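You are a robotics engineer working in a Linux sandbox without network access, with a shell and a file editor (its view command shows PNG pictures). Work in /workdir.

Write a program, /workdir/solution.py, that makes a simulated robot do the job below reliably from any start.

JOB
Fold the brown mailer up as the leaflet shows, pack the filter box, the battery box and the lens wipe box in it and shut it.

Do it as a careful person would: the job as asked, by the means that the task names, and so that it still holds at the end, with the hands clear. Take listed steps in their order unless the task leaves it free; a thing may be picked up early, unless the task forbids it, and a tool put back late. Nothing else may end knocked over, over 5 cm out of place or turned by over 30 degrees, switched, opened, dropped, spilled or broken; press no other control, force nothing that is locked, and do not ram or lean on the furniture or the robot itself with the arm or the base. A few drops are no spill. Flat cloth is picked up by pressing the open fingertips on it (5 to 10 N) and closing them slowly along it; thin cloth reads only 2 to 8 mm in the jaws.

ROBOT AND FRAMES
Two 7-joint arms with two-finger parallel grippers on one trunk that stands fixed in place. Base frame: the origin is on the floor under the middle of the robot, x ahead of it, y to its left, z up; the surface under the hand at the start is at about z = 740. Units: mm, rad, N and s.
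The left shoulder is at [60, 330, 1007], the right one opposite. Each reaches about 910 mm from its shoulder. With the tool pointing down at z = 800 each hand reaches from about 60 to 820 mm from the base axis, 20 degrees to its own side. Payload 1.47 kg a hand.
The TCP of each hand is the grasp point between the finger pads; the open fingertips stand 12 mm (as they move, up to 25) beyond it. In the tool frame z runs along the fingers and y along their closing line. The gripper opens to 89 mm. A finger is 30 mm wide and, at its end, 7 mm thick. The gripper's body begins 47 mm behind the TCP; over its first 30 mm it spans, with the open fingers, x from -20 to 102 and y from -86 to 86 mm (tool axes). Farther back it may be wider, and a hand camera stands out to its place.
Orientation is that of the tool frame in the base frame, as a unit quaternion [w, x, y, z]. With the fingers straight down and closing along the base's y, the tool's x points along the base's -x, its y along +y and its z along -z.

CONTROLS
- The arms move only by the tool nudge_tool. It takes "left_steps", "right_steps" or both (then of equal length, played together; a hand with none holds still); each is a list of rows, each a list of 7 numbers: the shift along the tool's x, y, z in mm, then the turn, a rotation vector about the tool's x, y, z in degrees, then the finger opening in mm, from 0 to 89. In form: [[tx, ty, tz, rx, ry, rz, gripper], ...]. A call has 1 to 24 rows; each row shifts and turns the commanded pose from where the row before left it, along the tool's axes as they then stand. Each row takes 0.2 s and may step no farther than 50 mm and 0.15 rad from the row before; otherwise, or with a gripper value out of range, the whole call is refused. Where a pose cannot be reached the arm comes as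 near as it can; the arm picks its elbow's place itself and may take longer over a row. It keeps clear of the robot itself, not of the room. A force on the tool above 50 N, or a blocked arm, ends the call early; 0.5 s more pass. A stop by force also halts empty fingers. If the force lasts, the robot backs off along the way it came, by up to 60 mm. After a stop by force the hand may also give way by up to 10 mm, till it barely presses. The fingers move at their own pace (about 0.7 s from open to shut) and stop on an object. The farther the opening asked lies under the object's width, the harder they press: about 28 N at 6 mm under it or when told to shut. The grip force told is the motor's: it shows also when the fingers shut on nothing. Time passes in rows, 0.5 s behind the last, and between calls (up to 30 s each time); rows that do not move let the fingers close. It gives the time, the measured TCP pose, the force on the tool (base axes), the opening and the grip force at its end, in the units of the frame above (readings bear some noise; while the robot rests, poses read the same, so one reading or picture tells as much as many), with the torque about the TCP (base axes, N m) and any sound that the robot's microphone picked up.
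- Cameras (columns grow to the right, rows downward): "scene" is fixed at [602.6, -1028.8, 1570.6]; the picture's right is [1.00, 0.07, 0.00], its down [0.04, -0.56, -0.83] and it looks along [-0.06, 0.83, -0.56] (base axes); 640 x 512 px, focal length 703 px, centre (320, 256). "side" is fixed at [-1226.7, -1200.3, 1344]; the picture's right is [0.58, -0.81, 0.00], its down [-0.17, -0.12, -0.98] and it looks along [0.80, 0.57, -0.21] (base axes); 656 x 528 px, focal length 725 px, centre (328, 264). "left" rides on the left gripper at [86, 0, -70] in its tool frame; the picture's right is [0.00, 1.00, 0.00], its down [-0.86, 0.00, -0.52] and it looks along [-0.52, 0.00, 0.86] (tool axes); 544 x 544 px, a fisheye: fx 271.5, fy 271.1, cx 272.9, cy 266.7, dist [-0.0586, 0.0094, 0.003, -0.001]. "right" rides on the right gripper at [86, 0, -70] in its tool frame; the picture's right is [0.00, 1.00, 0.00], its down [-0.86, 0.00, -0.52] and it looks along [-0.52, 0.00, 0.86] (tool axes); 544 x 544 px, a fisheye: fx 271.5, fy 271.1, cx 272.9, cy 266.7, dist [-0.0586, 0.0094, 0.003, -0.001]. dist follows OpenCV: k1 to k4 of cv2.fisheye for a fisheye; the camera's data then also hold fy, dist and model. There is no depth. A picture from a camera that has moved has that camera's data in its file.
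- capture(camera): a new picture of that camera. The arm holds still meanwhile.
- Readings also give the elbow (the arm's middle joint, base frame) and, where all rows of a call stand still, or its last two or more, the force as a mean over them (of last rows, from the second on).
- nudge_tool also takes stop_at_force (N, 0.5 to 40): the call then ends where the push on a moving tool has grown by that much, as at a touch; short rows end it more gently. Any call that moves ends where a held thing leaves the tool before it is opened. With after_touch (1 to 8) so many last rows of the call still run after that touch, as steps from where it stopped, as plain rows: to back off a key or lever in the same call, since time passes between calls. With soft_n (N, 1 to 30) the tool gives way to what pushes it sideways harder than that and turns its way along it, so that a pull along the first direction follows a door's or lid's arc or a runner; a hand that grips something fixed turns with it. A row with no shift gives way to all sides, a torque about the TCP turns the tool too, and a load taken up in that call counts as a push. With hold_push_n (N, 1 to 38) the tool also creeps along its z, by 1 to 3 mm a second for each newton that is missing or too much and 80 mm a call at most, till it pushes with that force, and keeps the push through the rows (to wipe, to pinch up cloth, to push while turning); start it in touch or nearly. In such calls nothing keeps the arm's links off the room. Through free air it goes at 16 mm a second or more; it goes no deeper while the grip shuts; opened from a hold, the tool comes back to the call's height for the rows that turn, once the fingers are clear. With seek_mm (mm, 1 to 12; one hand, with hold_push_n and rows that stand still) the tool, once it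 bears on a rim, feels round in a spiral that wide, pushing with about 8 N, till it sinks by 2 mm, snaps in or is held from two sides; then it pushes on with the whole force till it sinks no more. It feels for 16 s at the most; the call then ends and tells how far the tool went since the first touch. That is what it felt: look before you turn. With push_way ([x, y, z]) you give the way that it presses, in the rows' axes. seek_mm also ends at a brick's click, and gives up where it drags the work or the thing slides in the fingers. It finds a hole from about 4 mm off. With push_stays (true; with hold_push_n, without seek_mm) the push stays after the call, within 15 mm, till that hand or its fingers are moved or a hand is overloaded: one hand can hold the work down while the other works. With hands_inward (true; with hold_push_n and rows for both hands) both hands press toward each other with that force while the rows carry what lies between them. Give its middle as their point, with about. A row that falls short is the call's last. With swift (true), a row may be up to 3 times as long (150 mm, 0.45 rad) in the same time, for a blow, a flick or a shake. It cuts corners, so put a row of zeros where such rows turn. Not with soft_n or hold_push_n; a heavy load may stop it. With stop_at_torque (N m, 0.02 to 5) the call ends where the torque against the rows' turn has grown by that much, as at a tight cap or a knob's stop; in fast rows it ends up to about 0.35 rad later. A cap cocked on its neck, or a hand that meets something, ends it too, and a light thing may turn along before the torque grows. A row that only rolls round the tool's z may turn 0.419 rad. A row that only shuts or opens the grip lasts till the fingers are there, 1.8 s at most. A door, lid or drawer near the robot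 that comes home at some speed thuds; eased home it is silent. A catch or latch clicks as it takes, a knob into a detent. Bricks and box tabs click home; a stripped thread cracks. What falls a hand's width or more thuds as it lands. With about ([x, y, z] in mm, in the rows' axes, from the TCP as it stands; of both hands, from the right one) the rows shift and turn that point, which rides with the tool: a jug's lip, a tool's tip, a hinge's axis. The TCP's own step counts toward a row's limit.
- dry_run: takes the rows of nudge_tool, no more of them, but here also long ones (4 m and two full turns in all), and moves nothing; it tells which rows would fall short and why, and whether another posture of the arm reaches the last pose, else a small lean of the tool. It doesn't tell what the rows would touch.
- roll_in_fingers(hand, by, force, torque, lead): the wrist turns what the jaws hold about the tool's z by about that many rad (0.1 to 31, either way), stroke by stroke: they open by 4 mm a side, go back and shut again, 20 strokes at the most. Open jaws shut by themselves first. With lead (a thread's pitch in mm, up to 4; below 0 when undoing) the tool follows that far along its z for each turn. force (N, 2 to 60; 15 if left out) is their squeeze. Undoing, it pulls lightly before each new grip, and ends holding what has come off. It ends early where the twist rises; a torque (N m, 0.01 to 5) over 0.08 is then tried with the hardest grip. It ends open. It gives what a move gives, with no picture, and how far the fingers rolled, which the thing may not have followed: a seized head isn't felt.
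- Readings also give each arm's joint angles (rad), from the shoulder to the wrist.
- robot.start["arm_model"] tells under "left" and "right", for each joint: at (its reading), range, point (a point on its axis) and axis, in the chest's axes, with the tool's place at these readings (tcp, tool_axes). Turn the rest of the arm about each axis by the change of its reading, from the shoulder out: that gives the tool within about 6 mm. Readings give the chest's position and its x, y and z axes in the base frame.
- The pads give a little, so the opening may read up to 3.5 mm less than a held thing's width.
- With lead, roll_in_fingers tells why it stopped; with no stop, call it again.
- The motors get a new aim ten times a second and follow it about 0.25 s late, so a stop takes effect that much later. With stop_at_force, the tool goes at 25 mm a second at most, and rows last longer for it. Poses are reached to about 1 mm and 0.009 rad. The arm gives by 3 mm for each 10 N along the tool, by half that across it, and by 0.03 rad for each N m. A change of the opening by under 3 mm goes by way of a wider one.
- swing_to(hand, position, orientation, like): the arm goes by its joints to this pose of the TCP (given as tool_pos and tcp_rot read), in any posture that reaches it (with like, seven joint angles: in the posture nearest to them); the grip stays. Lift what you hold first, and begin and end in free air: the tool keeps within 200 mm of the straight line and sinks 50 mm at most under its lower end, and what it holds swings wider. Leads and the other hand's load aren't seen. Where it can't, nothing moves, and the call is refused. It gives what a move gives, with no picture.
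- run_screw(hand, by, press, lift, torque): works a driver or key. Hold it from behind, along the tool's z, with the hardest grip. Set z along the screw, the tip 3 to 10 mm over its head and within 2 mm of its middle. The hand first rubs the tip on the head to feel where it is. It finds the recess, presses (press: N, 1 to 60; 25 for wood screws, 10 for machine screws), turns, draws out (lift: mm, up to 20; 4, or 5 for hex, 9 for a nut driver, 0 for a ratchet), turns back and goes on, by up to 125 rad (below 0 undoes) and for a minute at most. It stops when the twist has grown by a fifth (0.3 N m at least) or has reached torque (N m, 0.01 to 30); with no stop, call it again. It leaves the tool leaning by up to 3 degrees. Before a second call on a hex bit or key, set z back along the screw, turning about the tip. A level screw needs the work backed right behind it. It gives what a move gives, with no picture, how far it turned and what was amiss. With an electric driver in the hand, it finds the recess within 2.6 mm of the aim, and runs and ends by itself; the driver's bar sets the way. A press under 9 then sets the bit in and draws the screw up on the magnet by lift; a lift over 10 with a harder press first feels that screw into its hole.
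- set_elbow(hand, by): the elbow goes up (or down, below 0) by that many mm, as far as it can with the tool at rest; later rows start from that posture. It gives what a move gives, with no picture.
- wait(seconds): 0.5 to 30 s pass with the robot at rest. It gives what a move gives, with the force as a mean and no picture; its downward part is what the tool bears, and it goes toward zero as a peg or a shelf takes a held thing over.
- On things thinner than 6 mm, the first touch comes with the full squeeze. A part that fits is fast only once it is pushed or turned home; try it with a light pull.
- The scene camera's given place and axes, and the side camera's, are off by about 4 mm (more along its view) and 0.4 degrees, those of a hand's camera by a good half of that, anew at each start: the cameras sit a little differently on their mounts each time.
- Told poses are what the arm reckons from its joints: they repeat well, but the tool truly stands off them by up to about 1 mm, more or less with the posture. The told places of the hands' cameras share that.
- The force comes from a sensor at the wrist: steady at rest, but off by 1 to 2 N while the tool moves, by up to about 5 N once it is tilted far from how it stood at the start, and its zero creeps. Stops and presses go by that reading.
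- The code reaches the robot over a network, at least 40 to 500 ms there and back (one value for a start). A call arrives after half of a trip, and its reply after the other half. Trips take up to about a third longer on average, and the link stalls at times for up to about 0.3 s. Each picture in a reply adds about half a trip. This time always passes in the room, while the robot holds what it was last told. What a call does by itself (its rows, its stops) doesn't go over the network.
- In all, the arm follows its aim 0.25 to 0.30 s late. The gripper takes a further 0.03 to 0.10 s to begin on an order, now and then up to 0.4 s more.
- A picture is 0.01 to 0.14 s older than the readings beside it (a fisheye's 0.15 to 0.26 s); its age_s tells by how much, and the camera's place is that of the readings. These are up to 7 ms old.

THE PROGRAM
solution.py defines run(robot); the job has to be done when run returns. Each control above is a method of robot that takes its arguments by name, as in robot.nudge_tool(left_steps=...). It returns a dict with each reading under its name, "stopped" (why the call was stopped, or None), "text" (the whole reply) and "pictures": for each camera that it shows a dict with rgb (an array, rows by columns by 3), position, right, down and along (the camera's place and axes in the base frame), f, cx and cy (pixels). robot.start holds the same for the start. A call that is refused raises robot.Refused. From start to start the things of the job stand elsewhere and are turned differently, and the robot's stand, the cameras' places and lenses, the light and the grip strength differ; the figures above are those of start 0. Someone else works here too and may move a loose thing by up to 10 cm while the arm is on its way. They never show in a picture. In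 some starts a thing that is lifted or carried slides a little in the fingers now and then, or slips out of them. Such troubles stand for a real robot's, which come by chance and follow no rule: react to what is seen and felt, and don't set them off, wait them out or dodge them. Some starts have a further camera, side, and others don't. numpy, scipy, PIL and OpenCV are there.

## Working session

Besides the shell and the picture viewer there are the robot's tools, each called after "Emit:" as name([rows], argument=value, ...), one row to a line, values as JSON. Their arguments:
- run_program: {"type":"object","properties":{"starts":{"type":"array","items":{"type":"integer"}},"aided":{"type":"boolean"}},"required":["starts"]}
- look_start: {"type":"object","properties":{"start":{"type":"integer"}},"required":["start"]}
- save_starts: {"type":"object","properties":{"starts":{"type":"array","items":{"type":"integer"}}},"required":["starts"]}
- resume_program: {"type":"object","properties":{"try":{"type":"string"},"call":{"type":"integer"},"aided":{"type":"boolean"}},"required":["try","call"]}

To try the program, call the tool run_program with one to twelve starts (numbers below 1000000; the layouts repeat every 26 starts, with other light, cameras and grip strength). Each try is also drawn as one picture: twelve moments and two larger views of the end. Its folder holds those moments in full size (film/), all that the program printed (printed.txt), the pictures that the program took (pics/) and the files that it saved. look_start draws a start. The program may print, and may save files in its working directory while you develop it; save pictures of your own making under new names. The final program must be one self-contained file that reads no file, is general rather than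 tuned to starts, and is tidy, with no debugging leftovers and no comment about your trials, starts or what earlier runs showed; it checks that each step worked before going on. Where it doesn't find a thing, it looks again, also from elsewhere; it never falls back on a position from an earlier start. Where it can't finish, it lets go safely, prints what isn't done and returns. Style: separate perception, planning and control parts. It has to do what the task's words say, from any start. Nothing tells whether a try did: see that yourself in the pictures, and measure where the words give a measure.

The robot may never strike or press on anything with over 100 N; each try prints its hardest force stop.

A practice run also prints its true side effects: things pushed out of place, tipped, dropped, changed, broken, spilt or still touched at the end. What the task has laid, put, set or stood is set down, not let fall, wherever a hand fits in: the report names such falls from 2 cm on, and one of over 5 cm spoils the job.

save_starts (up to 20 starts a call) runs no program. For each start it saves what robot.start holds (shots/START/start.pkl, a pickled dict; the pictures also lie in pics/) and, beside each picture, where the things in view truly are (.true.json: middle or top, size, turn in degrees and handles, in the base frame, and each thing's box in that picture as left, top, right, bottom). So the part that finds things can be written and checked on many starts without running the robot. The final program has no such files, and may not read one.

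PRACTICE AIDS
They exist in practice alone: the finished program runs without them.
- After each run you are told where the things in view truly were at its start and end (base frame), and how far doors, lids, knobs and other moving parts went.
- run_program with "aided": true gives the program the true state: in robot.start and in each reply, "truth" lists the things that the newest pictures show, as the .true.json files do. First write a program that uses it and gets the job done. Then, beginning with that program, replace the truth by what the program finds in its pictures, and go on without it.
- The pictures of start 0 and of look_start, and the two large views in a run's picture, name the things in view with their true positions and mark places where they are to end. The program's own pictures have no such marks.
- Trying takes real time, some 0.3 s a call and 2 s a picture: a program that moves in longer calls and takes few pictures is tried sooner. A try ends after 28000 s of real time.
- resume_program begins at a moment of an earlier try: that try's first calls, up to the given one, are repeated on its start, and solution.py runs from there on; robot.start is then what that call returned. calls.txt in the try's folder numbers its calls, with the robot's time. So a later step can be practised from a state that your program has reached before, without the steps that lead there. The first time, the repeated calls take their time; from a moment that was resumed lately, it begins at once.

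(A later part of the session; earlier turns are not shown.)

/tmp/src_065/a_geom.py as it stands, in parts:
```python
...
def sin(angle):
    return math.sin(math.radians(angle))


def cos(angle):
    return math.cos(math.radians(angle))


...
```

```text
truly, at the start (base frame, mm): brown mailer middle [496.0, -37.0, 741.0], turned -71.0 degrees; filter box middle [527.0, 239.0, 748.0], turned 44.0 degrees; brown mailer inside top [499.0, -36.0, 743.0], turned -71.0 degrees; battery box middle [448.0, -329.0, 751.0], turned -108.0 degrees; lens wipe box middle [712.0, -243.0, 749.0], turned 3.0 degrees; brown mailer left wall top middle [442.0, 119.0, 741.0], turned to 0.0 degrees (shut 90.0, open 0.0); brown mailer left inner wall middle [430.0, 151.0, 741.0], turned to 0.0 degrees (shut 90.0, open 0.0); brown mailer left outer wall middle [453.0, 86.0, 741.0], turned to 0.0 degrees (shut 90.0, open 0.0); brown mailer left back ear middle [542.0, 109.0, 741.0], turned to 0.0 degrees (shut 90.0, open 0.0); brown mailer left front ear middle [369.0, 49.0, 741.0], turned to -0.0 degrees (shut 90.0, open 0.0); brown mailer right front ear middle [449.0, -183.0, 741.0], turned to -0.0 degrees (shut 90.0, open 0.0); brown mailer left lid wing middle [635.0, 128.0, 741.0], turned to 0.0 degrees (shut 90.0, open 0.0); brown mailer back wall middle [584.0, -6.0, 741.0], turned to -0.0 degrees (shut 90.0, open 0.0); brown mailer front wall middle [408.0, -67.0, 741.0], turned to 0.0 degrees (shut 90.0, open 0.0); brown mailer right wall top middle [549.0, -193.0, 741.0], turned to 0.0 degrees (shut 90.0, open 0.0); brown mailer right outer wall middle [538.0, -160.0, 741.0], turned to 0.0 degrees (shut 90.0, open 0.0)
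truly, at the end (base frame, mm): brown mailer middle [508.0, -32.0, 741.0], turned -85.0 degrees; brown mailer inside top [512.0, -31.0, 743.0], turned -85.0 degrees; lens wipe box middle [528.0, -83.0, 752.0], turned 95.0 degrees; brown mailer left wall top middle [500.0, 63.0, 805.0], turned to 86.7 degrees (shut 90.0, open 0.0); brown mailer right wall top middle [516.0, -127.0, 805.0], turned to 86.3 degrees (shut 90.0, open 0.0); brown mailer left lid wing middle [501.0, 56.0, 782.0], turned to 88.0 degrees (shut 90.0, open 0.0); brown mailer left front ear middle [467.0, 60.0, 772.0], turned to 89.6 degrees (shut 90.0, open 0.0); brown mailer lid middle [509.0, -32.0, 805.0], turned to 88.9 degrees (shut 90.0, open 0.0); brown mailer right front ear middle [482.0, -129.0, 772.0], turned to 89.5 degrees (shut 90.0, open 0.0); brown mailer right lid wing middle [515.0, -119.0, 782.0], turned to 88.7 degrees (shut 90.0, open 0.0); brown mailer left outer wall middle [500.0, 67.0, 773.0], turned to 89.6 degrees (shut 90.0, open 0.0); brown mailer left inner wall middle [501.0, 60.0, 774.0], turned to 93.6 degrees (shut 90.0, open 0.0); brown mailer right inner wall middle [515.0, -123.0, 774.0], turned to 93.3 degrees (shut 90.0, open 0.0); brown mailer right outer wall middle [516.0, -130.0, 773.0], turned to 89.6 degrees (shut 90.0, open 0.0); brown mailer tuck flap middle [450.0, -36.0, 778.0], turned to 90.7 degrees (shut 90.0, open 0.0); brown mailer front wall middle [447.0, -37.0, 773.0], turned to 90.2 degrees (shut 90.0, open 0.0)
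truly, parts that move: brown mailer left wall top turns from 90 (shut) to 0 (open) degrees: 0 at the start, -2.9 to 88.7 on the way, 86.7 at the end; brown mailer left inner wall turns from 90 (shut) to 0 (open) degrees: 0 at the start, 0 to 140.1 on the way, 93.6 at the end; brown mailer left outer wall turns from 90 (shut) to 0 (open) degrees: 0 at the start, -0.4 to 90.5 on the way, 89.6 at the end; brown mailer left back ear turns from 90 (shut) to 0 (open) degrees: 0 at the start, -1.1 to 148.6 on the way, 89.6 at the end; brown mailer left front ear turns from 90 (shut) to 0 (open) degrees: -0 at the start, -1.5 to 146.2 on the way, 89.6 at the end; brown mailer right front ear turns from 90 (shut) to 0 (open) degrees: -0 at the start, -0.7 to 142.4 on the way, 89.5 at the end; brown mailer left lid wing turns from 90 (shut) to 0 (open) degrees: 0 at the start, -0.4 to 88.9 on the way, 88 at the end; brown mailer back wall turns from 90 (shut) to 0 (open) degrees: -0 at the start, -0.1 to 136.8 on the way, 90.2 at the end
The mailer is folded, packed and shut.

start 85: the program ran to its end; ended at 1105 s after 437 calls; force stops 0; side effects: none; picture: runs/069_start85/film.png
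truly, at the start (base frame, mm): brown mailer middle [530.0, -183.0, 741.0], turned -65.0 degrees; filter box middle [507.0, 243.0, 748.0], turned -2.0 degrees; brown mailer inside top [534.0, -182.0, 743.0], turned -65.0 degrees; battery box middle [799.0, -301.0, 751.0], turned 64.0 degrees; lens wipe box middle [734.0, -392.0, 749.0], turned -17.0 degrees; brown mailer right front ear middle [499.0, -333.0, 741.0], turned to -0.0 degrees (shut 90.0, open 0.0); brown mailer left inner wall middle [447.0, -3.0, 741.0], turned to 0.0 degrees (shut 90.0, open 0.0); brown mailer front wall middle [446.0, -222.0, 741.0], turned to 0.0 degrees (shut 90.0, open 0.0); brown mailer left wall top middle [461.0, -34.0, 741.0], turned to 0.0 degrees (shut 90.0, open 0.0); brown mailer left outer wall middle [476.0, -65.0, 741.0], turned to 0.0 degrees (shut 90.0, open 0.0); brown mailer left front ear middle [396.0, -111.0, 741.0], turned to -0.0 degrees (shut 90.0, open 0.0); brown mailer right outer wall middle [585.0, -301.0, 741.0], turned to 0.0 degrees (shut 90.0, open 0.0); brown mailer right wall top middle [600.0, -333.0, 741.0], turned to 0.0 degrees (shut 90.0, open 0.0); brown mailer right inner wall middle [614.0, -364.0, 741.0], turned to 0.0 degrees (shut 90.0, open 0.0); brown mailer left back ear middle [562.0, -34.0, 741.0], turned to 0.0 degrees (shut 90.0, open 0.0); brown mailer right back ear middle [665.0, -256.0, 741.0], turned to 0.0 degrees (shut 90.0, open 0.0)
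truly, at the end (base frame, mm): brown mailer middle [505.0, -33.0, 741.0], turned -89.0 degrees; filter box middle [479.0, -31.0, 751.0], turned 1.0 degrees; brown mailer inside top [509.0, -33.0, 743.0], turned -89.0 degrees; battery box middle [521.0, 25.0, 754.0], turned 91.0 degrees; lens wipe box middle [520.0, -86.0, 752.0], turned 92.0 degrees; brown mailer left wall top middle [503.0, 62.0, 805.0], turned to 87.1 degrees (shut 90.0, open 0.0); brown mailer right wall top middle [508.0, -129.0, 805.0], turned to 86.1 degrees (shut 90.0, open 0.0); brown mailer left front ear middle [469.0, 61.0, 771.0], turned to 89.6 degrees (shut 90.0, open 0.0); brown mailer right front ear middle [474.0, -129.0, 771.0], turned to 89.5 degrees (shut 90.0, open 0.0); brown mailer left lid wing middle [504.0, 54.0, 781.0], turned to 87.9 degrees (shut 90.0, open 0.0); brown mailer right lid wing middle [508.0, -121.0, 781.0], turned to 88.6 degrees (shut 90.0, open 0.0); brown mailer lid middle [507.0, -33.0, 805.0], turned to 89.9 degrees (shut 90.0, open 0.0); brown mailer left outer wall middle [503.0, 65.0, 773.0], turned to 89.6 degrees (shut 90.0, open 0.0); brown mailer left inner wall middle [503.0, 58.0, 774.0], turned to 93.3 degrees (shut 90.0, open 0.0); brown mailer right inner wall middle [508.0, -125.0, 774.0], turned to 93.7 degrees (shut 90.0, open 0.0); brown mailer right outer wall middle [508.0, -132.0, 773.0], turned to 89.6 degrees (shut 90.0, open 0.0)
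truly, parts that move: brown mailer right front ear turns from 90 (shut) to 0 (open) degrees: -0 at the start, -1.2 to 147.6 on the way, 89.5 at the end; brown mailer left inner wall turns from 90 (shut) to 0 (open) degrees: 0 at the start, 0 to 140.5 on the way, 93.3 at the end; brown mailer front wall turns from 90 (shut) to 0 (open) degrees: 0 at the start, -0.1 to 136.1 on the way, 90.5 at the end; brown mailer left wall top turns from 90 (shut) to 0 (open) degrees: 0 at the start, -2.7 to 89.3 on the way, 87.1 at the end; brown mailer left outer wall turns from 90 (shut) to 0 (open) degrees: 0 at the start, -0.8 to 90.5 on the way, 89.6 at the end; brown mailer left front ear turns from 90 (shut) to 0 (open) degrees: -0 at the start, -2.1 to 147.8 on the way, 89.6 at the end; brown mailer right outer wall turns from 90 (shut) to 0 (open) degrees: 0 at the start, -0.2 to 90.5 on the way, 89.6 at the end; brown mailer right wall top turns from 90 (shut) to 0 (open) degrees: 0 at the start, -2.7 to 89.6 on the way, 86.1 at the end
The mailer is folded, packed and shut.

start 86: the program ran to its end; ended at 1225 s after 455 calls; force stops 0; side effects: none; picture: runs/069_start86/film.png
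truly, at the start (base frame, mm): brown mailer middle [519.0, -3.0, 741.0], turned -88.0 degrees; filter box middle [422.0, 283.0, 748.0], turned 164.0 degrees; brown mailer inside top [523.0, -2.0, 743.0], turned -88.0 degrees; battery box middle [412.0, -294.0, 751.0], turned -157.0 degrees; lens wipe box middle [686.0, -254.0, 749.0], turned 56.0 degrees; brown mailer left front ear middle [423.0, 116.0, 741.0], turned to -0.0 degrees (shut 90.0, open 0.0); brown mailer left inner wall middle [512.0, 196.0, 741.0], turned to 0.0 degrees (shut 90.0, open 0.0); brown mailer left wall top middle [513.0, 162.0, 741.0], turned to 0.0 degrees (shut 90.0, open 0.0); brown mailer left outer wall middle [515.0, 127.0, 741.0], turned to 0.0 degrees (shut 90.0, open 0.0); brown mailer right front ear middle [432.0, -128.0, 741.0], turned to -0.0 degrees (shut 90.0, open 0.0); brown mailer right inner wall middle [526.0, -202.0, 741.0], turned to 0.0 degrees (shut 90.0, open 0.0); brown mailer right wall top middle [525.0, -167.0, 741.0], turned to 0.0 degrees (shut 90.0, open 0.0); brown mailer right outer wall middle [524.0, -133.0, 741.0], turned to 0.0 degrees (shut 90.0, open 0.0); brown mailer front wall middle [426.0, -6.0, 741.0], turned to 0.0 degrees (shut 90.0, open 0.0); brown mailer left back ear middle [606.0, 123.0, 741.0], turned to 0.0 degrees (shut 90.0, open 0.0); brown mailer right back ear middle [615.0, -122.0, 741.0], turned to 0.0 degrees (shut 90.0, open 0.0)
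truly, at the end (base frame, mm): brown mailer middle [495.0, -28.0, 741.0], turned -84.0 degrees; filter box middle [471.0, -26.0, 751.0], turned 6.0 degrees; brown mailer inside top [499.0, -27.0, 743.0], turned -84.0 degrees; battery box middle [498.0, 33.0, 754.0], turned 96.0 degrees; lens wipe box middle [518.0, -78.0, 752.0], turned 96.0 degrees; brown mailer left wall top middle [485.0, 67.0, 805.0], turned to 87.0 degrees (shut 90.0, open 0.0); brown mailer right wall top middle [505.0, -122.0, 805.0], turned to 84.5 degrees (shut 90.0, open 0.0); brown mailer left lid wing middle [486.0, 60.0, 782.0], turned to 87.9 degrees (shut 90.0, open 0.0); brown mailer left front ear middle [451.0, 63.0, 772.0], turned to 89.6 degrees (shut 90.0, open 0.0); brown mailer lid middle [496.0, -27.0, 805.0], turned to 89.0 degrees (shut 90.0, open 0.0); brown mailer right front ear middle [472.0, -126.0, 772.0], turned to 89.5 degrees (shut 90.0, open 0.0); brown mailer left outer wall middle [484.0, 70.0, 773.0], turned to 89.6 degrees (shut 90.0, open 0.0); brown mailer left inner wall middle [485.0, 64.0, 774.0], turned to 93.4 degrees (shut 90.0, open 0.0); brown mailer right lid wing middle [505.0, -115.0, 782.0], turned to 88.6 degrees (shut 90.0, open 0.0); brown mailer right inner wall middle [505.0, -119.0, 774.0], turned to 95.2 degrees (shut 90.0, open 0.0); brown mailer right outer wall middle [506.0, -126.0, 773.0], turned to 89.6 degrees (shut 90.0, open 0.0)
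truly, parts that move: brown mailer left front ear turns from 90 (shut) to 0 (open) degrees: -0 at the start, -3.2 to 147.7 on the way, 89.6 at the end; brown mailer left inner wall turns from 90 (shut) to 0 (open) degrees: 0 at the start, 0 to 140.9 on the way, 93.4 at the end; brown mailer left wall top turns from 90 (shut) to 0 (open) degrees: 0 at the start, -2.6 to 89.6 on the way, 87 at the end; brown mailer left outer wall turns from 90 (shut) to 0 (open) degrees: 0 at the start, -1.3 to 90.5 on the way, 89.6 at the end; brown mailer right front ear turns from 90 (shut) to 0 (open) degrees: -0 at the start, -2.8 to 143.9 on the way, 89.5 at the end; brown mailer right inner wall turns from 90 (shut) to 0 (open) degrees: 0 at the start, -0.2 to 138.7 on the way, 95.2 at the end; brown mailer right wall top turns from 90 (shut) to 0 (open) degrees: 0 at the start, -2.6 to 88.2 on the way, 84.5 at the end; brown mailer right outer wall turns from 90 (shut) to 0 (open) degrees: 0 at the start, -0.1 to 90.5 on the way, 89.6 at the end
The mailer is folded, packed and shut.

start 87: the program ran to its end; ended at 1183 s after 453 calls; force stops 0; side effects: none; picture: runs/069_start87/film.png
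truly, at the start (base frame, mm): brown mailer middle [537.0, -25.0, 741.0], turned -107.0 degrees; filter box middle [496.0, 381.0, 748.0], turned -44.0 degrees; brown mailer inside top [541.0, -27.0, 743.0], turned -107.0 degrees; battery box middle [419.0, -314.0, 751.0], turned -45.0 degrees; lens wipe box middle [545.0, -373.0, 749.0], turned 75.0 degrees; brown mailer left front ear middle [485.0, 118.0, 741.0], turned to -0.0 degrees (shut 90.0, open 0.0); brown mailer front wall middle [448.0, 2.0, 741.0], turned to 0.0 degrees (shut 90.0, open 0.0); brown mailer left outer wall middle [575.0, 99.0, 741.0], turned to 0.0 degrees (shut 90.0, open 0.0); brown mailer left wall top middle [585.0, 132.0, 741.0], turned to 0.0 degrees (shut 90.0, open 0.0); brown mailer left inner wall middle [595.0, 165.0, 741.0], turned to 0.0 degrees (shut 90.0, open 0.0); brown mailer left back ear middle [660.0, 65.0, 741.0], turned to 0.0 degrees (shut 90.0, open 0.0); brown mailer right front ear middle [413.0, -116.0, 741.0], turned to -0.0 degrees (shut 90.0, open 0.0); brown mailer back wall middle [626.0, -53.0, 741.0], turned to -0.0 degrees (shut 90.0, open 0.0); brown mailer right inner wall middle [479.0, -216.0, 741.0], turned to 0.0 degrees (shut 90.0, open 0.0); brown mailer right outer wall middle [499.0, -150.0, 741.0], turned to 0.0 degrees (shut 90.0, open 0.0); brown mailer right wall top middle [489.0, -183.0, 741.0], turned to 0.0 degrees (shut 90.0, open 0.0)
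truly, at the end (base frame, mm): brown mailer middle [502.0, -29.0, 741.0], turned -87.0 degrees; filter box middle [478.0, -25.0, 751.0], turned -87.0 degrees; brown mailer inside top [506.0, -28.0, 743.0], turned -87.0 degrees; battery box middle [518.0, 31.0, 754.0], turned 93.0 degrees; lens wipe box middle [518.0, -80.0, 752.0], turned 94.0 degrees; brown mailer left wall top middle [498.0, 66.0, 805.0], turned to 87.4 degrees (shut 90.0, open 0.0); brown mailer right wall top middle [507.0, -124.0, 805.0], turned to 89.6 degrees (shut 90.0, open 0.0); brown mailer left lid wing middle [499.0, 59.0, 781.0], turned to 87.9 degrees (shut 90.0, open 0.0); brown mailer right front ear middle [473.0, -125.0, 771.0], turned to 89.6 degrees (shut 90.0, open 0.0); brown mailer right lid wing middle [507.0, -116.0, 781.0], turned to 87.9 degrees (shut 90.0, open 0.0); brown mailer lid middle [504.0, -28.0, 805.0], turned to 90.2 degrees (shut 90.0, open 0.0); brown mailer left outer wall middle [497.0, 70.0, 773.0], turned to 89.6 degrees (shut 90.0, open 0.0); brown mailer left inner wall middle [498.0, 63.0, 774.0], turned to 93.0 degrees (shut 90.0, open 0.0); brown mailer right outer wall middle [507.0, -127.0, 773.0], turned to 89.6 degrees (shut 90.0, open 0.0); brown mailer right inner wall middle [507.0, -120.0, 774.0], turned to 90.8 degrees (shut 90.0, open 0.0); brown mailer tuck flap middle [444.0, -31.0, 777.0], turned to 89.5 degrees (shut 90.0, open 0.0)
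truly, parts that move: brown mailer left front ear turns from 90 (shut) to 0 (open) degrees: -0 at the start, -2 to 148.5 on the way, 89.6 at the end; brown mailer front wall turns from 90 (shut) to 0 (open) degrees: 0 at the start, 0 to 135.9 on the way, 90.6 at the end; brown mailer left outer wall turns from 90 (shut) to 0 (open) degrees: 0 at the start, -0.1 to 90.5 on the way, 89.6 at the end; brown mailer left wall top turns from 90 (shut) to 0 (open) degrees: 0 at the start, -2.6 to 90 on the way, 87.4 at the end; brown mailer left inner wall turns from 90 (shut) to 0 (open) degrees: 0 at the start, 0 to 140.2 on the way, 93 at the end; brown mailer left back ear turns from 90 (shut) to 0 (open) degrees: 0 at the start, -1.2 to 146 on the way, 89.5 at the end; brown mailer right front ear turns from 90 (shut) to 0 (open) degrees: -0 at the start, -0.5 to 149.9 on the way, 89.6 at the end; brown mailer back wall turns from 90 (shut) to 0 (open) degrees: -0 at the start, -0 to 136.4 on the way, 89.8 at the end
The mailer is folded, packed and shut.
```

```bash
cd /workdir; for s in 22 78 21 84; do echo "== $s"; tail -n 22 runs/069_start$s/log.txt | grep -v "enter\|touched" | cut -c1-250; done; grep -c ">>\|##" runs/069_*/log.txt; grep -h ">>\|##\|!!" runs/069_*/log.txt | grep -v "click" | cut -c1-120 | sort | uniq -c | sort -rn | head -20
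```

```text
== 22
1029.1 #383 grasp tuck flap 3.0 [-0.3  1.2  0.2] | tuck=1
1043.2 #390 held [-0.2  0.  -2.1] [-2.9  1.6 19.4] |
1052.1 #392 peak [-1.   0.   1.6] | Lin=92 Lw=89 Rw=89 bat=519,30,754_y-88 fil=476,-26,751_y92 len=519,-82,752_y93 ~=508,-29,741_y-88
1062.7 #395 peak [-0.4  0.   0.6] | Lw=88 Rin=91 Rw=88 bat=520,30,754_y-87 fil=477,-27,752_y92 len=520,-82,753_y94 tuck=80 ~=509,-30,742_y-88
1080.2 #405 look | bat=520,29,754_y-88 fil=477,-28,751_y92 len=519,-83,752_y93 lid=53 tuck=45 ~=508,-31,741_y-88
      seen [508.  -30.3 -88. ] f=88 Rfe=90 b=91 Rbe=90 lid=53 Lfe=90 Lbe=90 Rout=89 Rtop=89 Rin=90 Lout=89 Ltop=90 Lin=90 tuck=45 Lw=86 Rw=86
1095.7 #411 held [-0.1 -0.  -2. ] [-3.1  1.6 19.1] | fil=477,-28,752_y92
   >> stopped in row 4 (right hand): the held thing left the tool; the commanded pose is now the measured one
1129.6 #427 pressed [-2.9 -0.3 12.4] [-1.3 -0.2  2.2] | Rtop=88 Rw=89 bat=522,28,754_y-87 fil=480,-30,751_y93 len=524,-84,752_y94 lid=90 tuck=88 ~=512,-32,741_y-87
1142.1 #435 look | Rin=92 tuck=89
      seen [511.1 -31.9 -86.8] f=89 Rfe=90 b=83 Rbe=90 lid=89 Lfe=90 Lbe=90 Rout=89 Rtop=90 Rin=90 Lout=88 Ltop=90 Lin=90 tuck=90 Lw=86 Rw=86
1166.3 #441 clamped [-0.3 -8.5  0.9] [-0.1  6.9 -0.5] | Ltop=87 Lw=89 b=90 bat=521,26,754_y-87 f=91 fil=479,-31,752_y92 len=522,-86,752_y94 lid=84 tuck=96 ~=510,-33,742_y-87
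   >> left hand out of reach, approached as far as the arm can: row 6 (row 6: the arm would meet the other arm; short by 28.0 mm and 0.035 rad)
1183.4 #449 look | Lin=93 Rtop=87 bat=521,27,754_y-87 fil=479,-30,751_y93 len=522,-85,752_y94 ~=511,-32,741_y-87
      seen [510.2 -32.1 -87.1] f=89 Rfe=90 b=89 Rbe=90 lid=85 Lfe=90 Lbe=90 Rout=88 Rtop=90 Rin=90 Lout=88 Ltop=90 Lin=90 tuck=90 Lw=86 Rw=86
== 78
1301.2 #480 held [-0.4  0.  -3.5] [-2.9  1.4 19.4] | fil=451,-27,752_y97
1310.1 #482 peak [-2.6  3.5  1.1] | Lw=89 Rtop=84 Rw=89 fil=451,-27,751_y97 tuck=1 ~=485,-28,741_y-83
1320.6 #485 peak [-2.9  3.3 -0.2] | Lw=88 Rw=88 bat=493,32,754_y-83 fil=452,-28,752_y97 len=504,-80,752_y101 tuck=80 ~=485,-28,742_y-83
1339.7 #495 look | fil=452,-28,751_y97 lid=52 tuck=46 ~=485,-29,741_y-83
      seen [485.4 -27.5 -83.2] f=85 Rfe=88 b=92 Rbe=89 lid=52 Lfe=88 Lbe=88 Rout=89 Rtop=87 Rin=90 Lout=89 Ltop=89 Lin=90 tuck=46 Lw=87 Rw=87
1355.8 #501 held [-0.8 -0.3 -4. ] [-3.4  1.6 21.2] | fil=452,-28,752_y97
   >> stopped in row 2 (right hand): the held thing left the tool; the commanded pose is now the measured one
   >> stopped in row 4 (right hand): the held thing left the tool; the commanded pose is now the measured one
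   >> stopped in row 3 (right hand): the held thing left the tool; the commanded pose is now the measured one
1391.2 #519 pressed [-2.  -0.6 12.8] [-0.4 -0.8  3.6] | Lw=89 Rw=89 bat=495,31,754_y-82 fil=456,-31,751_y98 len=509,-81,752_y102 lid=90 tuck=87 ~=489,-30,741_y-82
1402.9 #527 look | Rin=96
      seen [488.8 -28.6 -81.9] f=84 Rfe=88 b=84 Rbe=89 lid=89 Lfe=88 Lbe=88 Rout=88 Rtop=87 Rin=90 Lout=89 Ltop=90 Lin=90 tuck=90 Lw=87 Rw=87
1426.9 #533 clamped [-1.5 -6.6  2.7] [ 1.5  6.6 -0.7] | Rtop=83 b=90 bat=496,30,755_y-82_t1 f=91 fil=457,-31,752_y98_t1 len=510,-82,753_y102_t1 lid=84 tuck=96 ~=490,-31,742_y-82_t1
   >> left hand out of reach, approached as far as the arm can: row 4 (row 4: the arm would meet the other arm; short by 9.0 mm and 0.0 rad)
1444.5 #541 look | Lin=92 bat=496,31,754_y-82 fil=457,-31,751_y98 len=510,-81,752_y102 ~=490,-30,741_y-82
      seen [490.  -28.5 -81.5] f=89 Rfe=88 b=90 Rbe=89 lid=87 Lfe=88 Lbe=88 Rout=89 Rtop=87 Rin=90 Lout=89 Ltop=90 Lin=90 tuck=89 Lw=87 Rw=87
== 21
1027.1 #376 grasp wing 2.9 [ 0.3 -0.1  0.8] | bat=512,20,754_y89 fil=471,-34,751_y179 len=509,-90,752_y90 lid=2 ~=490,-37,741_y-91
1027.1 #376 grasp wing 2.9 [ 1.   1.2 -0.6] |
1037.7 #378 wings [ 3.5 -1.2  2.9] [-1.5  1.3 -1. ] | Lw=88 Rin=91 Rw=89 bat=513,20,754_y89 fil=471,-34,752_y179 len=510,-91,752_y90 ~=492,-37,742_y-91
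1052.5 #383 grasp tuck flap 3.3 [0.7 2.1 1.9] | lid=45 tuck=1 ~=493,-37,741_y-90
1067.4 #390 held [-1.8  0.2 -1.7] [-3.5  2.6 19.6] | len=510,-90,752_y91
1076.4 #392 peak [-1.8  2.7 -0.6] | Lin=91 Rw=89 fil=470,-34,751_y179 tuck=0 ~=492,-37,741_y-90
1086.9 #395 peak [-2.   1.5 -1.6] | Rtop=88 Rw=88 bat=512,20,754_y90 fil=471,-35,752_y180 len=511,-91,753_y91 tuck=79 ~=493,-38,742_y-90
1105.2 #405 look | Ltop=88 bat=512,19,754_y90 fil=471,-35,751_y180 len=511,-91,752_y91 lid=53 tuck=45 ~=492,-38,741_y-90
      seen [492.8 -38.5 -90.5] f=90 Rfe=90 b=91 Rbe=90 lid=53 Lfe=90 Lbe=90 Rout=89 Rtop=90 Rin=90 Lout=89 Ltop=89 Lin=90 tuck=44 Lw=87 Rw=86
1120.9 #411 held [-0.7  0.2 -1.6] [-3.1  2.1 20.6] |
   >> stopped in row 2 (right hand): the held thing left the tool; the commanded pose is now the measured one
1154.8 #427 pressed [0. 0. 0.] [0.9 1.7 0.3] | Lin=92 Rtop=87 bat=514,18,754_y91 fil=474,-37,751_y-179 len=515,-92,752_y92 lid=91 tuck=89 ~=496,-39,741_y-89
1169.4 #435 look | Rin=93
      seen [495.7 -39.8 -88.9] f=89 Rfe=90 b=90 Rbe=90 lid=88 Lfe=90 Lbe=90 Rout=89 Rtop=90 Rin=90 Lout=89 Ltop=90 Lin=90 tuck=88 Lw=87 Rw=86
== 84
1041.6 #411 held [-0.2 -0.6 -1.9] [-2.1  0.2 18.9] |
1050.2 #413 peak [-1.9  5.7  1.6] | Lw=89 Rw=89 bat=515,29,754_y93 len=521,-81,752_y93
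1060.3 #416 peak [-4.   6.9  0.7] | Lw=88 Rw=88 fil=476,-28,752_y3 len=521,-82,752_y93 tuck=81 ~=502,-30,742_y-87
1077.5 #426 look | fil=476,-28,751_y3 lid=52 tuck=46 ~=503,-30,741_y-87
      seen [504.6 -29.  -86.8] f=88 Rfe=90 b=92 Rbe=90 lid=51 Lfe=90 Lbe=90 Rout=89 Rtop=90 Rin=90 Lout=89 Ltop=91 Lin=90 tuck=45 Lw=86 Rw=86
1092.5 #432 held [-0.3 -1.  -1.9] [-2.2  0.3 19.7] | fil=476,-28,752_y3
   >> stopped in row 1 (right hand): the held thing left the tool; the commanded pose is now the measured one
   >> stopped in row 3 (right hand): the held thing left the tool; the commanded pose is now the measured one
   >> stopped in row 3 (right hand): the held thing left the tool; the commanded pose is now the measured one
1126.2 #450 pressed [ 0. -0.  0.] [0.7 1.2 1.6] | Lin=93 Rtop=87 Rw=89 bat=517,28,754_y94 fil=479,-30,751_y4 len=526,-83,752_y95 lid=94 tuck=85 ~=506,-31,741_y-85
1138.6 #458 look | Rin=93 ~=506,-31,741_y-86
      seen [507.9 -30.3 -85.6] f=89 Rfe=90 b=85 Rbe=90 lid=87 Lfe=90 Lbe=90 Rout=89 Rtop=90 Rin=90 Lout=89 Ltop=91 Lin=90 tuck=90 Lw=86 Rw=86
1161.4 #464 clamped [-0.3 -7.1  0.9] [ 1.7  7.9 -0.1] | Rtop=86 b=90 bat=520,26,755_y94_t1 f=90 fil=482,-31,752_y4_t1 len=528,-84,753_y95_t1 lid=89 tuck=91 ~=509,-33,742_y-85_t1
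   >> left hand out of reach, approached as far as the arm can: row 6 (row 6: the arm would meet the other arm; short by 38.0 mm and 0.035 rad)
1177.0 #472 look | Lin=94 bat=519,27,754_y94 fil=481,-30,751_y4 len=528,-83,752_y95 ~=508,-32,741_y-85
      seen [510.  -31.2 -85.5] f=90 Rfe=90 b=90 Rbe=90 lid=90 Lfe=90 Lbe=90 Rout=89 Rtop=90 Rin=90 Lout=89 Ltop=91 Lin=90 tuck=86 Lw=86 Rw=86
runs/069_start21/log.txt:4
runs/069_start22/log.txt:4
runs/069_start78/log.txt:14
runs/069_start79/log.txt:7
runs/069_start80/log.txt:4
runs/069_start81/log.txt:5
runs/069_start82/log.txt:5
runs/069_start83/log.txt:7
runs/069_start84/log.txt:7
runs/069_start85/log.txt:5
runs/069_start86/log.txt:9
runs/069_start87/log.txt:9
     17    >> stopped in row 2 (right hand): the held thing left the tool; the commanded pose is now the measured one
     10    >> stopped in row 3 (right hand): the held thing left the tool; the commanded pose is now the measured one
      6    >> stopped in row 2 (left hand): the held thing left the tool; the commanded pose is now the measured one
      5    >> left hand out of reach, approached as far as the arm can: row 6 (row 6: the arm would meet the other arm; short by
      3    >> stopped in row 4 (right hand): the held thing left the tool; the commanded pose is now the measured one
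      2    >> stopped in row 1 (right hand): the held thing left the tool; the commanded pose is now the measured one
      2    >> stopped in row 1 (left hand): the held thing left the tool; the commanded pose is now the measured one
      2    >> left hand out of reach, approached as far as the arm can: row 5 (row 5: the arm would meet the other arm; short by
      1    >> stopped in row 8 (right hand): the held thing left the tool; the commanded pose is now the measured one
      1    >> stopped in row 3 (left hand): the held thing left the tool; the commanded pose is now the measured one
      1    >> stopped in row 16 (right hand): the held thing left the tool; the commanded pose is now the measured one
      1    >> stopped in row 12 (right hand): the held thing left the tool; the commanded pose is now the measured one
      1    >> stopped in row 10 (left hand): the held thing left the tool; the commanded pose is now the measured one
      1    >> left hand out of reach, approached as far as the arm can: row 7 (row 7: the arm would meet the other arm; short by
      1    >> left hand out of reach, approached as far as the arm can: row 4 (row 4: the arm would meet the other arm; short by
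      1    ## elbow 1 swing_to 459.2 [455.6, 338.4, 1032.4]
      1    ## elbow 1 swing_to 374.9 [415.6, 204.0, 1019.1]
      1    !! TROUBLE swing_to was refused: it found no way there; nothing moved
      1    !! TROUBLE a move was stopped: stopped in row 8 (right hand): the held thing left the tool; the commanded pose is now
      1    !! TROUBLE a move was stopped: stopped in row 16 (right hand): the held thing left the tool; the commanded pose is no
```

View /workdir/runs/069_start22/film.png

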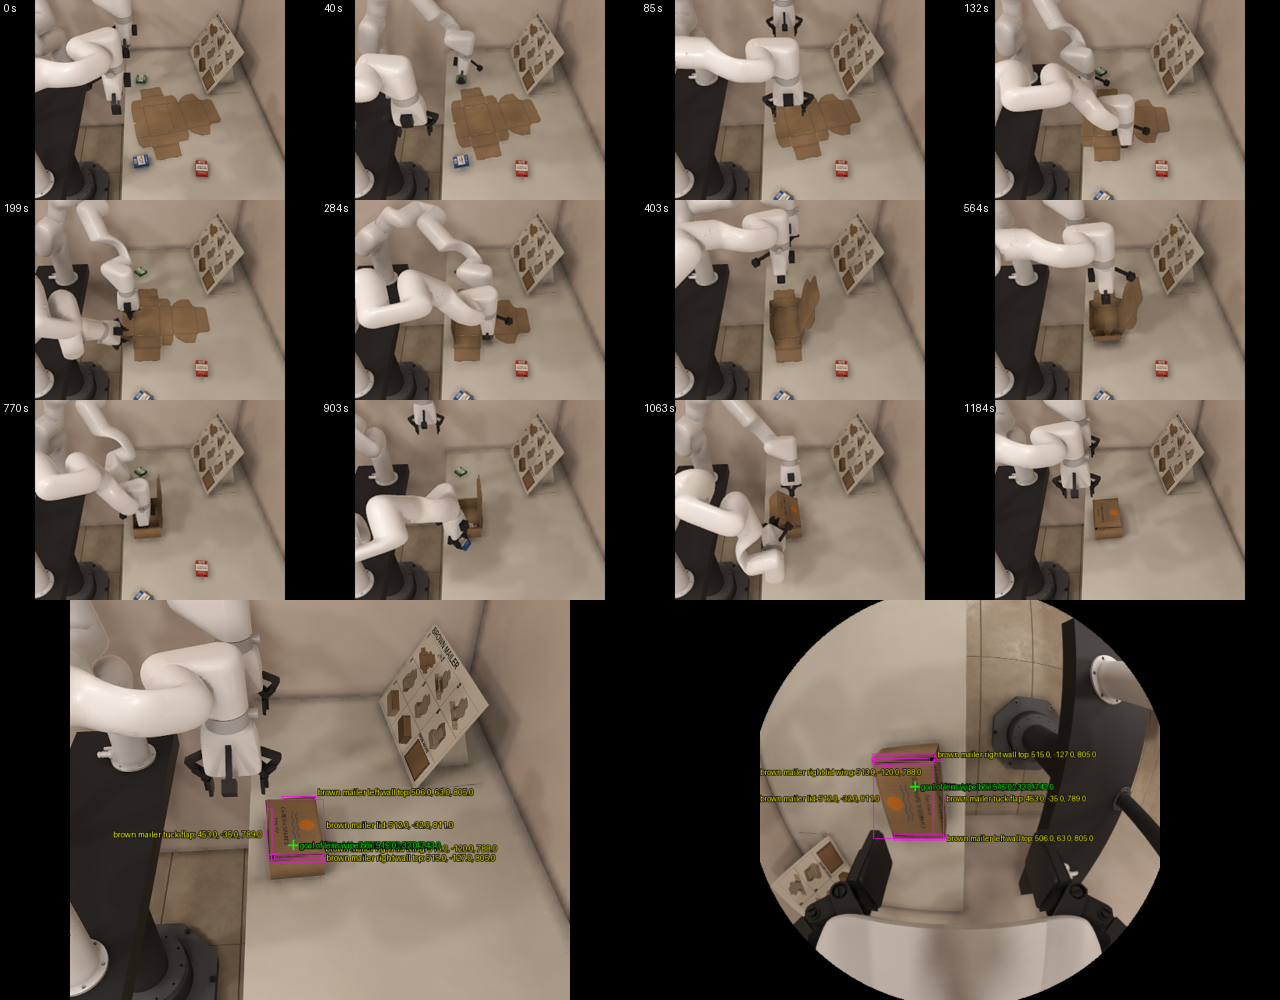

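```bash
cd /workdir && for s in 22 78 84 79; do echo "== $s"; awk '/hover filter/{f=1} f' runs/069_start$s/log.txt | awk '/Rout=|grasp wing/ && /grasp wing/{exit} {print}' | grep -v "enter\|touched\|seen" | tail -n 9 | cut -c1-200; done; for d in runs/069_* runs/065_*; do echo -n "$d "; grep "inside" $d/log.txt | tail -3 | awk '{printf "%s %s %s | ", $4, $(NF-4), $(NF-3)}'; grep -o "pressed \[.*\] \[" $d/log.txt | tail -1; done
```

```text
== 22
937.1 #354 inside battery box -58.5 21.2 100.0 22.0 |
937.1 #354 inside lens wipe box 53.7 18.5 81.9 18.0 |
954.2 #358 hover filter box 0.2 0.2 82.6 |
960.5 #361 gripped 54.0 | fil=484,357,748_y130
970.0 #364 set down [-1.9 -0.3  0.5] 54.0 | fil=487,-25,752_y92
987.6 #372 look | fil=487,-25,751_y92
987.6 #372 inside battery box -58.4 21.2 93.8 22.0 |
987.6 #372 inside lens wipe box 53.6 18.4 73.3 18.0 |
987.6 #372 inside filter box -3.3 -19.8 60.8 17.0 |
== 78
1210.8 #448 hover filter box 1.3 0.3 81.4 |
1217.3 #451 gripped 54.0 | fil=544,368,748_y161
1226.6 #454 set down [ 0.2 -0.8 22. ] 54.0 | fil=463,-25,760_y97_t20
1244.0 #462 look | fil=459,-26,751_y97
1244.0 #462 inside battery box -59.5 20.9 96.3 22.0 |
1244.0 #462 inside lens wipe box 53.6 20.0 67.1 18.0 |
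1244.0 #462 inside filter box -3.6 -23.4 68.6 17.0 |
== 84
939.8 #375 inside battery box -58.6 22.7 99.3 22.0 |
939.8 #375 inside lens wipe box 53.4 22.9 78.8 18.0 |
956.6 #379 hover filter box 1.7 0.2 90.7 |
962.5 #382 gripped 54.0 | fil=636,260,748_y39
972.0 #385 set down [1.1 0.2 0.7] 54.0 | fil=481,-25,752_y2 ~=499,-29,741_y-87
988.7 #393 look | fil=481,-25,751_y2
988.7 #393 inside battery box -58.8 23.1 93.5 22.0 |
988.7 #393 inside lens wipe box 53.5 23.1 70.7 18.0 |
988.7 #393 inside filter box -4.1 -18.4 68.3 17.0 |
== 79
982.5 #375 hover filter box 0.7 0.2 89.5 |
988.6 #378 gripped 54.0 | fil=418,334,749_y-179
1000.9 #381 set down [-0.8 -0.1  0.2] 54.0 | fil=471,-21,752_y3
1018.1 #389 look | fil=471,-21,751_y3
1018.1 #389 inside battery box -59.5 22.7 93.1 22.0 |
1018.1 #389 inside lens wipe box 52.1 22.4 81.1 18.0 |
1018.1 #389 inside filter box -5.1 -21.0 67.8 17.0 |
runs/069_start21 battery -57.6 22.4 | lens 54.4 22.1 | filter -2.0 -18.9 | pressed [0. 0. 0.] [
runs/069_start22 battery -58.4 21.2 | lens 53.6 18.4 | filter -3.3 -19.8 | pressed [-2.9 -0.3 12.4] [
runs/069_start78 battery -59.5 20.9 | lens 53.6 20.0 | filter -3.6 -23.4 | pressed [-2.  -0.6 12.8] [
runs/069_start79 battery -59.5 22.7 | lens 52.1 22.4 | filter -5.1 -21.0 | pressed [0. 0. 0.] [
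runs/069_start80 battery -58.4 20.2 | lens 52.8 19.8 | filter -4.5 -22.4 | pressed [0. 0. 0.] [
runs/069_start81 battery -59.5 22.9 | lens 52.9 17.2 | filter -5.0 -19.3 | pressed [ 0. -0.  0.] [
runs/069_start82 battery -56.9 17.8 | lens 53.8 18.6 | filter -2.1 -20.7 | pressed [0. 0. 0.] [
runs/069_start83 battery -57.6 24.9 | lens 53.1 18.7 | filter -1.5 -20.8 | pressed [0. 0. 0.] [
runs/069_start84 battery -58.8 23.1 | lens 53.5 23.1 | filter -4.1 -18.4 | pressed [ 0. -0.  0.] [
runs/069_start85 battery -57.9 22.1 | lens 53.5 19.4 | filter -3.2 -20.7 | pressed [ 0. -0.  0.] [
runs/069_start86 battery -60.2 13.2 | lens 52.8 20.4 | filter -3.6 -20.4 | pressed [0. 0. 0.] [
runs/069_start87 battery -59.4 23.6 | lens 53.1 18.5 | filter -4.1 -17.9 | pressed [ 0. -0.  0.] [
runs/065_start21 lens 53.8 20.1 | battery -57.4 22.1 | lens 54.0 20.0 | runs/065_start22 battery -58.7 20.7 | lens 52.6 21.1 | filter -3.7 -18.3 | pressed [-0.  0.  0.] [
runs/065_start24 battery -58.7 20.4 | lens 52.9 22.9 | filter -2.9 -20.3 | pressed [0. 0. 0.] [
runs/065_start25 battery -58.5 19.9 | lens 52.9 20.3 | filter -3.7 -20.1 | pressed [-0. -0.  0.] [
runs/065_start29 battery -58.1 21.1 | lens 53.9 16.5 | filter -4.6 -14.6 | pressed [0. 0. 0.] [
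runs/065_start37 battery -60.9 23.9 | lens 58.9 19.1 | filter -2.2 -18.9 | pressed [ 0. -0.  0.] [
runs/065_start52 battery -59.2 18.8 | lens 52.1 20.1 | filter -4.1 -21.5 | pressed [0. 0. 0.] [
runs/065_start54 battery -61.6 20.4 | lens 51.8 21.0 | filter -5.5 -18.6 | pressed [0. 0. 0.] [
runs/065_start57 battery -58.7 22.1 | lens 52.2 20.4 | filter -6.3 -19.3 | pressed [-0. -0.  0.] [
runs/065_start59 battery -60.0 23.3 | lens 51.2 19.0 | filter -6.1 -20.0 | pressed [0. 0. 0.] [
runs/065_start60 battery -59.4 20.6 | lens 53.3 18.8 | filter -4.1 -17.7 | pressed [0. 0. 0.] [
runs/065_start72 battery -59.4 22.4 | lens 51.4 24.3 | filter -5.2 -17.9 | pressed [0. 0. 0.] [
```

```bash
cd /workdir && cat > /tmp/fil.py <<'EOF'
import re,sys,math
for d in sys.argv[1:]:
    st={}; on=False; last=None; out=[]
    for l in open(d+'/log.txt'):
        for k,v in re.findall(r'(~|fil|bat|len|lid|tuck|\bb)=(\S+)',l.split('|')[-1] if '|' in l else ''): st[k]=v
        if 'inside filter' in l: on=True
        if on and '|' in l and '~' in st:
            x,y,z,yaw=map(float,re.match(r'(-?\d+),(-?\d+),(-?\d+)_y(-?\d+)',st['~']).groups())
            r=[]
            for n in ('fil','bat','len'):
                a,b=map(float,re.match(r'(-?\d+),(-?\d+)',st[n]).groups()); c,s=math.cos(math.radians(yaw)),math.sin(math.radians(yaw))
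                r.append('%.0f,%.0f'%((a-x)*c+(b-y)*s,-(a-x)*s+(b-y)*c))
            if r!=last: out.append(' '.join(l.split()[1:4])[:16]+' '+' '.join(r)+' ~'+st['~'])
            last=r
    print(d); print('   '+'\n   '.join(out))
EOF
python3 /tmp/fil.py runs/069_start22 runs/069_start78 runs/069_start84 runs/069_start21 runs/069_start80
```

```text
runs/069_start22
   #372 inside filt -4,-21 -58,20 53,15 ~508,-28,741_y-88
   #376 grasp wing -3,-21 -60,19 52,16 ~506,-28,741_y-89
   #378 wings [-0.6 -3,-31 -59,13 53,9 ~507,-28,741_y-89
   #380 enter right -3,-31 -59,14 53,9 ~507,-28,741_y-88
   #388 touched [ -3,-32 -59,14 53,8 ~507,-28,741_y-88
   #392 peak [-1. -4,-32 -59,13 53,9 ~508,-29,741_y-88
   #395 peak [-0.4 -4,-32 -60,13 52,9 ~509,-30,742_y-88
   #405 look | -4,-31 -60,14 52,9 ~508,-31,741_y-88
   #427 pressed [-2 -4,-32 -59,13 53,9 ~512,-32,741_y-87
   #441 clamped [-0 -4,-31 -58,14 54,9 ~510,-33,742_y-87
   #449 look | -4,-32 -58,13 54,8 ~511,-32,741_y-87
runs/069_start78
   #462 inside filt -4,-24 -59,20 53,20 ~483,-27,741_y-84
   #468 wings [-1.4 -3,-32 -59,16 54,13 ~483,-27,742_y-84
   #470 enter right -3,-33 -59,15 54,13 ~484,-27,741_y-84
   #473 grasp tuck -4,-33 -59,15 53,13 ~485,-27,741_y-83
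   #475 enter left -4,-34 -59,14 54,13 ~485,-27,741_y-83
   #482 peak [-2.6 -5,-34 -60,14 53,13 ~485,-28,741_y-83
   #485 peak [-2.9 -4,-33 -59,15 54,13 ~485,-28,742_y-83
   #495 look | -5,-33 -60,15 53,13 ~485,-29,741_y-83
   #519 pressed [-2 -4,-33 -60,14 53,13 ~489,-30,741_y-82
   #533 clamped [-1 -5,-33 -60,14 53,13 ~490,-31,742_y-82_t1
   #541 look | -4,-33 -60,14 53,13 ~490,-30,741_y-82
runs/069_start84
   #393 inside filt -5,-18 -58,22 52,20 ~499,-29,741_y-87
   #397 grasp wing -4,-18 -58,21 52,20 ~500,-29,742_y-87
   #399 wings [-3.5 -3,-27 -57,16 53,15 ~503,-27,741_y-87
   #401 enter right -3,-27 -58,15 53,15 ~503,-29,742_y-87
   #404 grasp tuck -3,-27 -58,16 53,15 ~502,-29,741_y-87
   #413 peak [-1.9 -3,-27 -57,16 53,16 ~502,-29,741_y-87
   #416 peak [-4. -3,-26 -58,16 53,16 ~502,-30,742_y-87
   #426 look | -3,-27 -58,15 53,15 ~503,-30,741_y-87
   #430 touched [ -3,-27 -58,16 53,15 ~503,-30,741_y-87
   #450 pressed [ -3,-27 -58,16 54,15 ~506,-31,741_y-85
   #458 look | -3,-27 -58,15 53,16 ~506,-31,741_y-86
   #464 clamped [-0 -4,-27 -58,16 52,14 ~509,-33,742_y-85_t1
   #472 look | -4,-27 -58,16 53,15 ~508,-32,741_y-85
runs/069_start21
   #372 inside filt -3,-20 -57,20 53,19 ~492,-37,741_y-91
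   #376 grasp wing -3,-19 -57,21 53,20 ~490,-37,741_y-91
   #378 wings [ -3,-21 -57,20 54,19 ~492,-37,742_y-91
   #380 enter right -2,-22 -57,20 54,18 ~493,-36,741_y-90
   #383 grasp tuck -3,-22 -58,20 53,18 ~493,-37,741_y-90
   #385 enter left -2,-22 -57,20 54,19 ~492,-36,741_y-90
   #390 held [-1.8 -2,-22 -57,20 54,18 ~492,-36,741_y-90
   #392 peak [-1.8 -3,-22 -58,20 53,18 ~492,-37,741_y-90
   #395 peak [-2. -3,-22 -58,19 53,18 ~493,-38,742_y-90
   #405 look | -3,-21 -57,20 53,19 ~492,-38,741_y-90
   #427 pressed [0. -2,-22 -57,19 53,18 ~496,-39,741_y-89
runs/069_start80
   #417 inside filt -4,-23 -58,18 53,17 ~493,-33,741_y-86
   #421 grasp wing -5,-23 -58,18 52,17 ~492,-34,741_y-86
   #423 wings [ -4,-25 -58,17 53,16 ~494,-34,742_y-87
   #425 enter right -5,-25 -59,17 52,16 ~494,-34,742_y-86
   #428 grasp tuck -5,-25 -58,17 52,16 ~494,-34,741_y-86
   #430 enter left -5,-26 -58,17 52,16 ~494,-34,741_y-86
   #433 touched [ -5,-26 -58,16 52,16 ~494,-34,741_y-86
   #435 held [-0.7 -5,-25 -58,17 52,16 ~493,-34,741_y-86
   #437 peak [-3.7 -5,-25 -58,17 53,16 ~493,-34,741_y-86
   #440 peak [-0.6 -4,-25 -58,17 52,17 ~494,-35,742_y-86
   #450 look | -5,-25 -58,17 52,16 ~494,-35,741_y-86
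   #473 pressed [0. -5,-25 -59,17 52,17 ~498,-37,741_y-84
```

```bash
cd /workdir && for d in runs/069_* runs/065_* runs/059_*; do echo -n "$d "; python3 /tmp/fil.py $d | awk 'NR==2{printf "%s -> ", $4} END{printf "%s  ", $(NF-3)}'; grep " wings " $d/log.txt | head -1 | cut -d'|' -f1 | cut -d' ' -f3-; done 2>&1 | cut -c1-140
```

```text
runs/069_start21 -3,-20 -> -2,-22  wings [ 3.5 -1.2  2.9] [-1.5  1.3 -1. ] 
runs/069_start22 -4,-21 -> -4,-32  wings [-0.6 -1.1  2.2] [-0.2  1.1  3.5] 
runs/069_start78 -4,-24 -> -4,-33  wings [-1.4  0.8  0.4] [-1.9 -1.5  2.1] 
runs/069_start79 -5,-21 -> -5,-29  wings [ 1.  -0.7  1.6] [-0.5  0.7  2.4] 
runs/069_start80 -4,-23 -> -5,-25  wings [ 1.5 -1.2  1.7] [ 0.4 -0.1  0.9] 
runs/069_start81 -5,-20 -> -6,-23  wings [ 3.3  0.1 -0.2] [-3.2  0.4  1.8] 
runs/069_start82 -3,-21 -> -2,-25  wings [-1.9 -0.   1.9] [3.  0.5 0.1] 
runs/069_start83 -3,-21 -> -2,-24  wings [ 0.6 -0.3  2.8] [ 1.6 -0.1  0.8] 
runs/069_start84 -5,-18 -> -4,-27  wings [-3.5  0.3 -0.1] [3.9 1.9 6.2] 
runs/069_start85 -3,-20 -> -2,-26  wings [ 2.2  0.9 -1.9] [-2.6  0.1  0.7] 
runs/069_start86 -4,-20 -> -4,-24  wings [-1.6  2.5  2.5] [ 1.3 -0.2 -0.1] 
runs/069_start87 -4,-19 -> -5,-24  wings [ 1.3 -0.2  0. ] [-1.6 -0.5  2.9] 
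runs/065_start21  -> awk: cmd. line:1: (FILENAME=- FNR=2) fatal: attempt to access field -3
runs/065_start22 -4,-20 -> -5,-27  wings [-1.2  0.1  2.1] [1.3 0.6 2. ] 
runs/065_start24 -3,-21 -> -3,-25  wings [-2.2 -0.1  3.6] [ 0.6 -0.   1. ] 
runs/065_start25 -4,-22 -> -4,-23  wings [2.4 0.  0.3] [-0.6  1.9  2.4] 
runs/065_start29 -5,-15 -> -4,-22  wings [-3.8  0.6 -0.4] [2.9 0.8 3.6] 
runs/065_start37 -4,-19 -> -3,-23  wings [-1.7 -0.6  0.4] [-1.1  0.8  5.1] 
runs/065_start52 -3,-22 -> -3,-28  wings [-4.7  0.6  0.8] [0.7 1.3 3.3] 
runs/065_start54 -5,-19 -> -5,-23  wings [-0.8  0.4 -0.8] [0.7 1.5 5.7] 
runs/065_start57 -6,-19 -> -6,-28  wings [-2.2  2.   3.2] [1.6 0.9 0.7] 
runs/065_start59 -7,-20 -> -6,-23  wings [ 0.3 -1.2  0.4] [-3.3 -0.9  2.8] 
runs/065_start60 -5,-18 -> -4,-24  wings [2.3 0.5 0. ] [-1.4  1.3  2.8] 
runs/065_start72 -5,-19 -> -6,-24  wings [-2.3 -1.4 -0.8] [0.5 1.2 4.8] 
runs/059_start10 -4,-22 -> -5,-29  wings [-0.9 -0.4  3. ] [-1.   0.2  0.9] 
runs/059_start11 -5,-20 -> -6,-24  wings [ 0.8 -0.9  1.5] [0.7 0.2 0.1] 
runs/059_start12 -4,-23 -> -4,-28  wings [0.9 0.6 1.7] [-0.2  1.2  0. ] 
runs/059_start13 -5,-20 -> -6,-31  wings [-2.8 -0.2  3.3] [ 2.8 -0.4  1.6] 
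runs/059_start14 -3,-19 -> -3,-26  wings [-2.2  0.3  0.8] [2.  0.1 2.9] 
runs/059_start16 -3,-20 -> -3,-25  wings [1.7 2.5 0.7] [-3.6  1.2  0.4] 
runs/059_start17 -5,-17 -> -5,-23  wings [-0.2 -0.2  0.8] [-0.6  1.1  5.1] 
runs/059_start18 -5,-17 -> -4,-21  wings [-1.7 -0.1  1.1] [1.5 0.2 3.6] 
runs/059_start19 -4,-21 -> -4,-24  wings [ 0.7  1.  -0.5] [ 3.1  1.1 -0.7] 
runs/059_start27 -5,-15 -> -6,-23  wings [ 0.2  0.8 -0.8] [-0.2  0.1  2.9] 
runs/059_start46  -> awk: cmd. line:1: (FILENAME=- FNR=2) fatal: attempt to access field -3
runs/059_start9 -3,-20 -> -3,-30  wings [-2.4 -0.   0.5] [0.5 1.1 1.3] 
```

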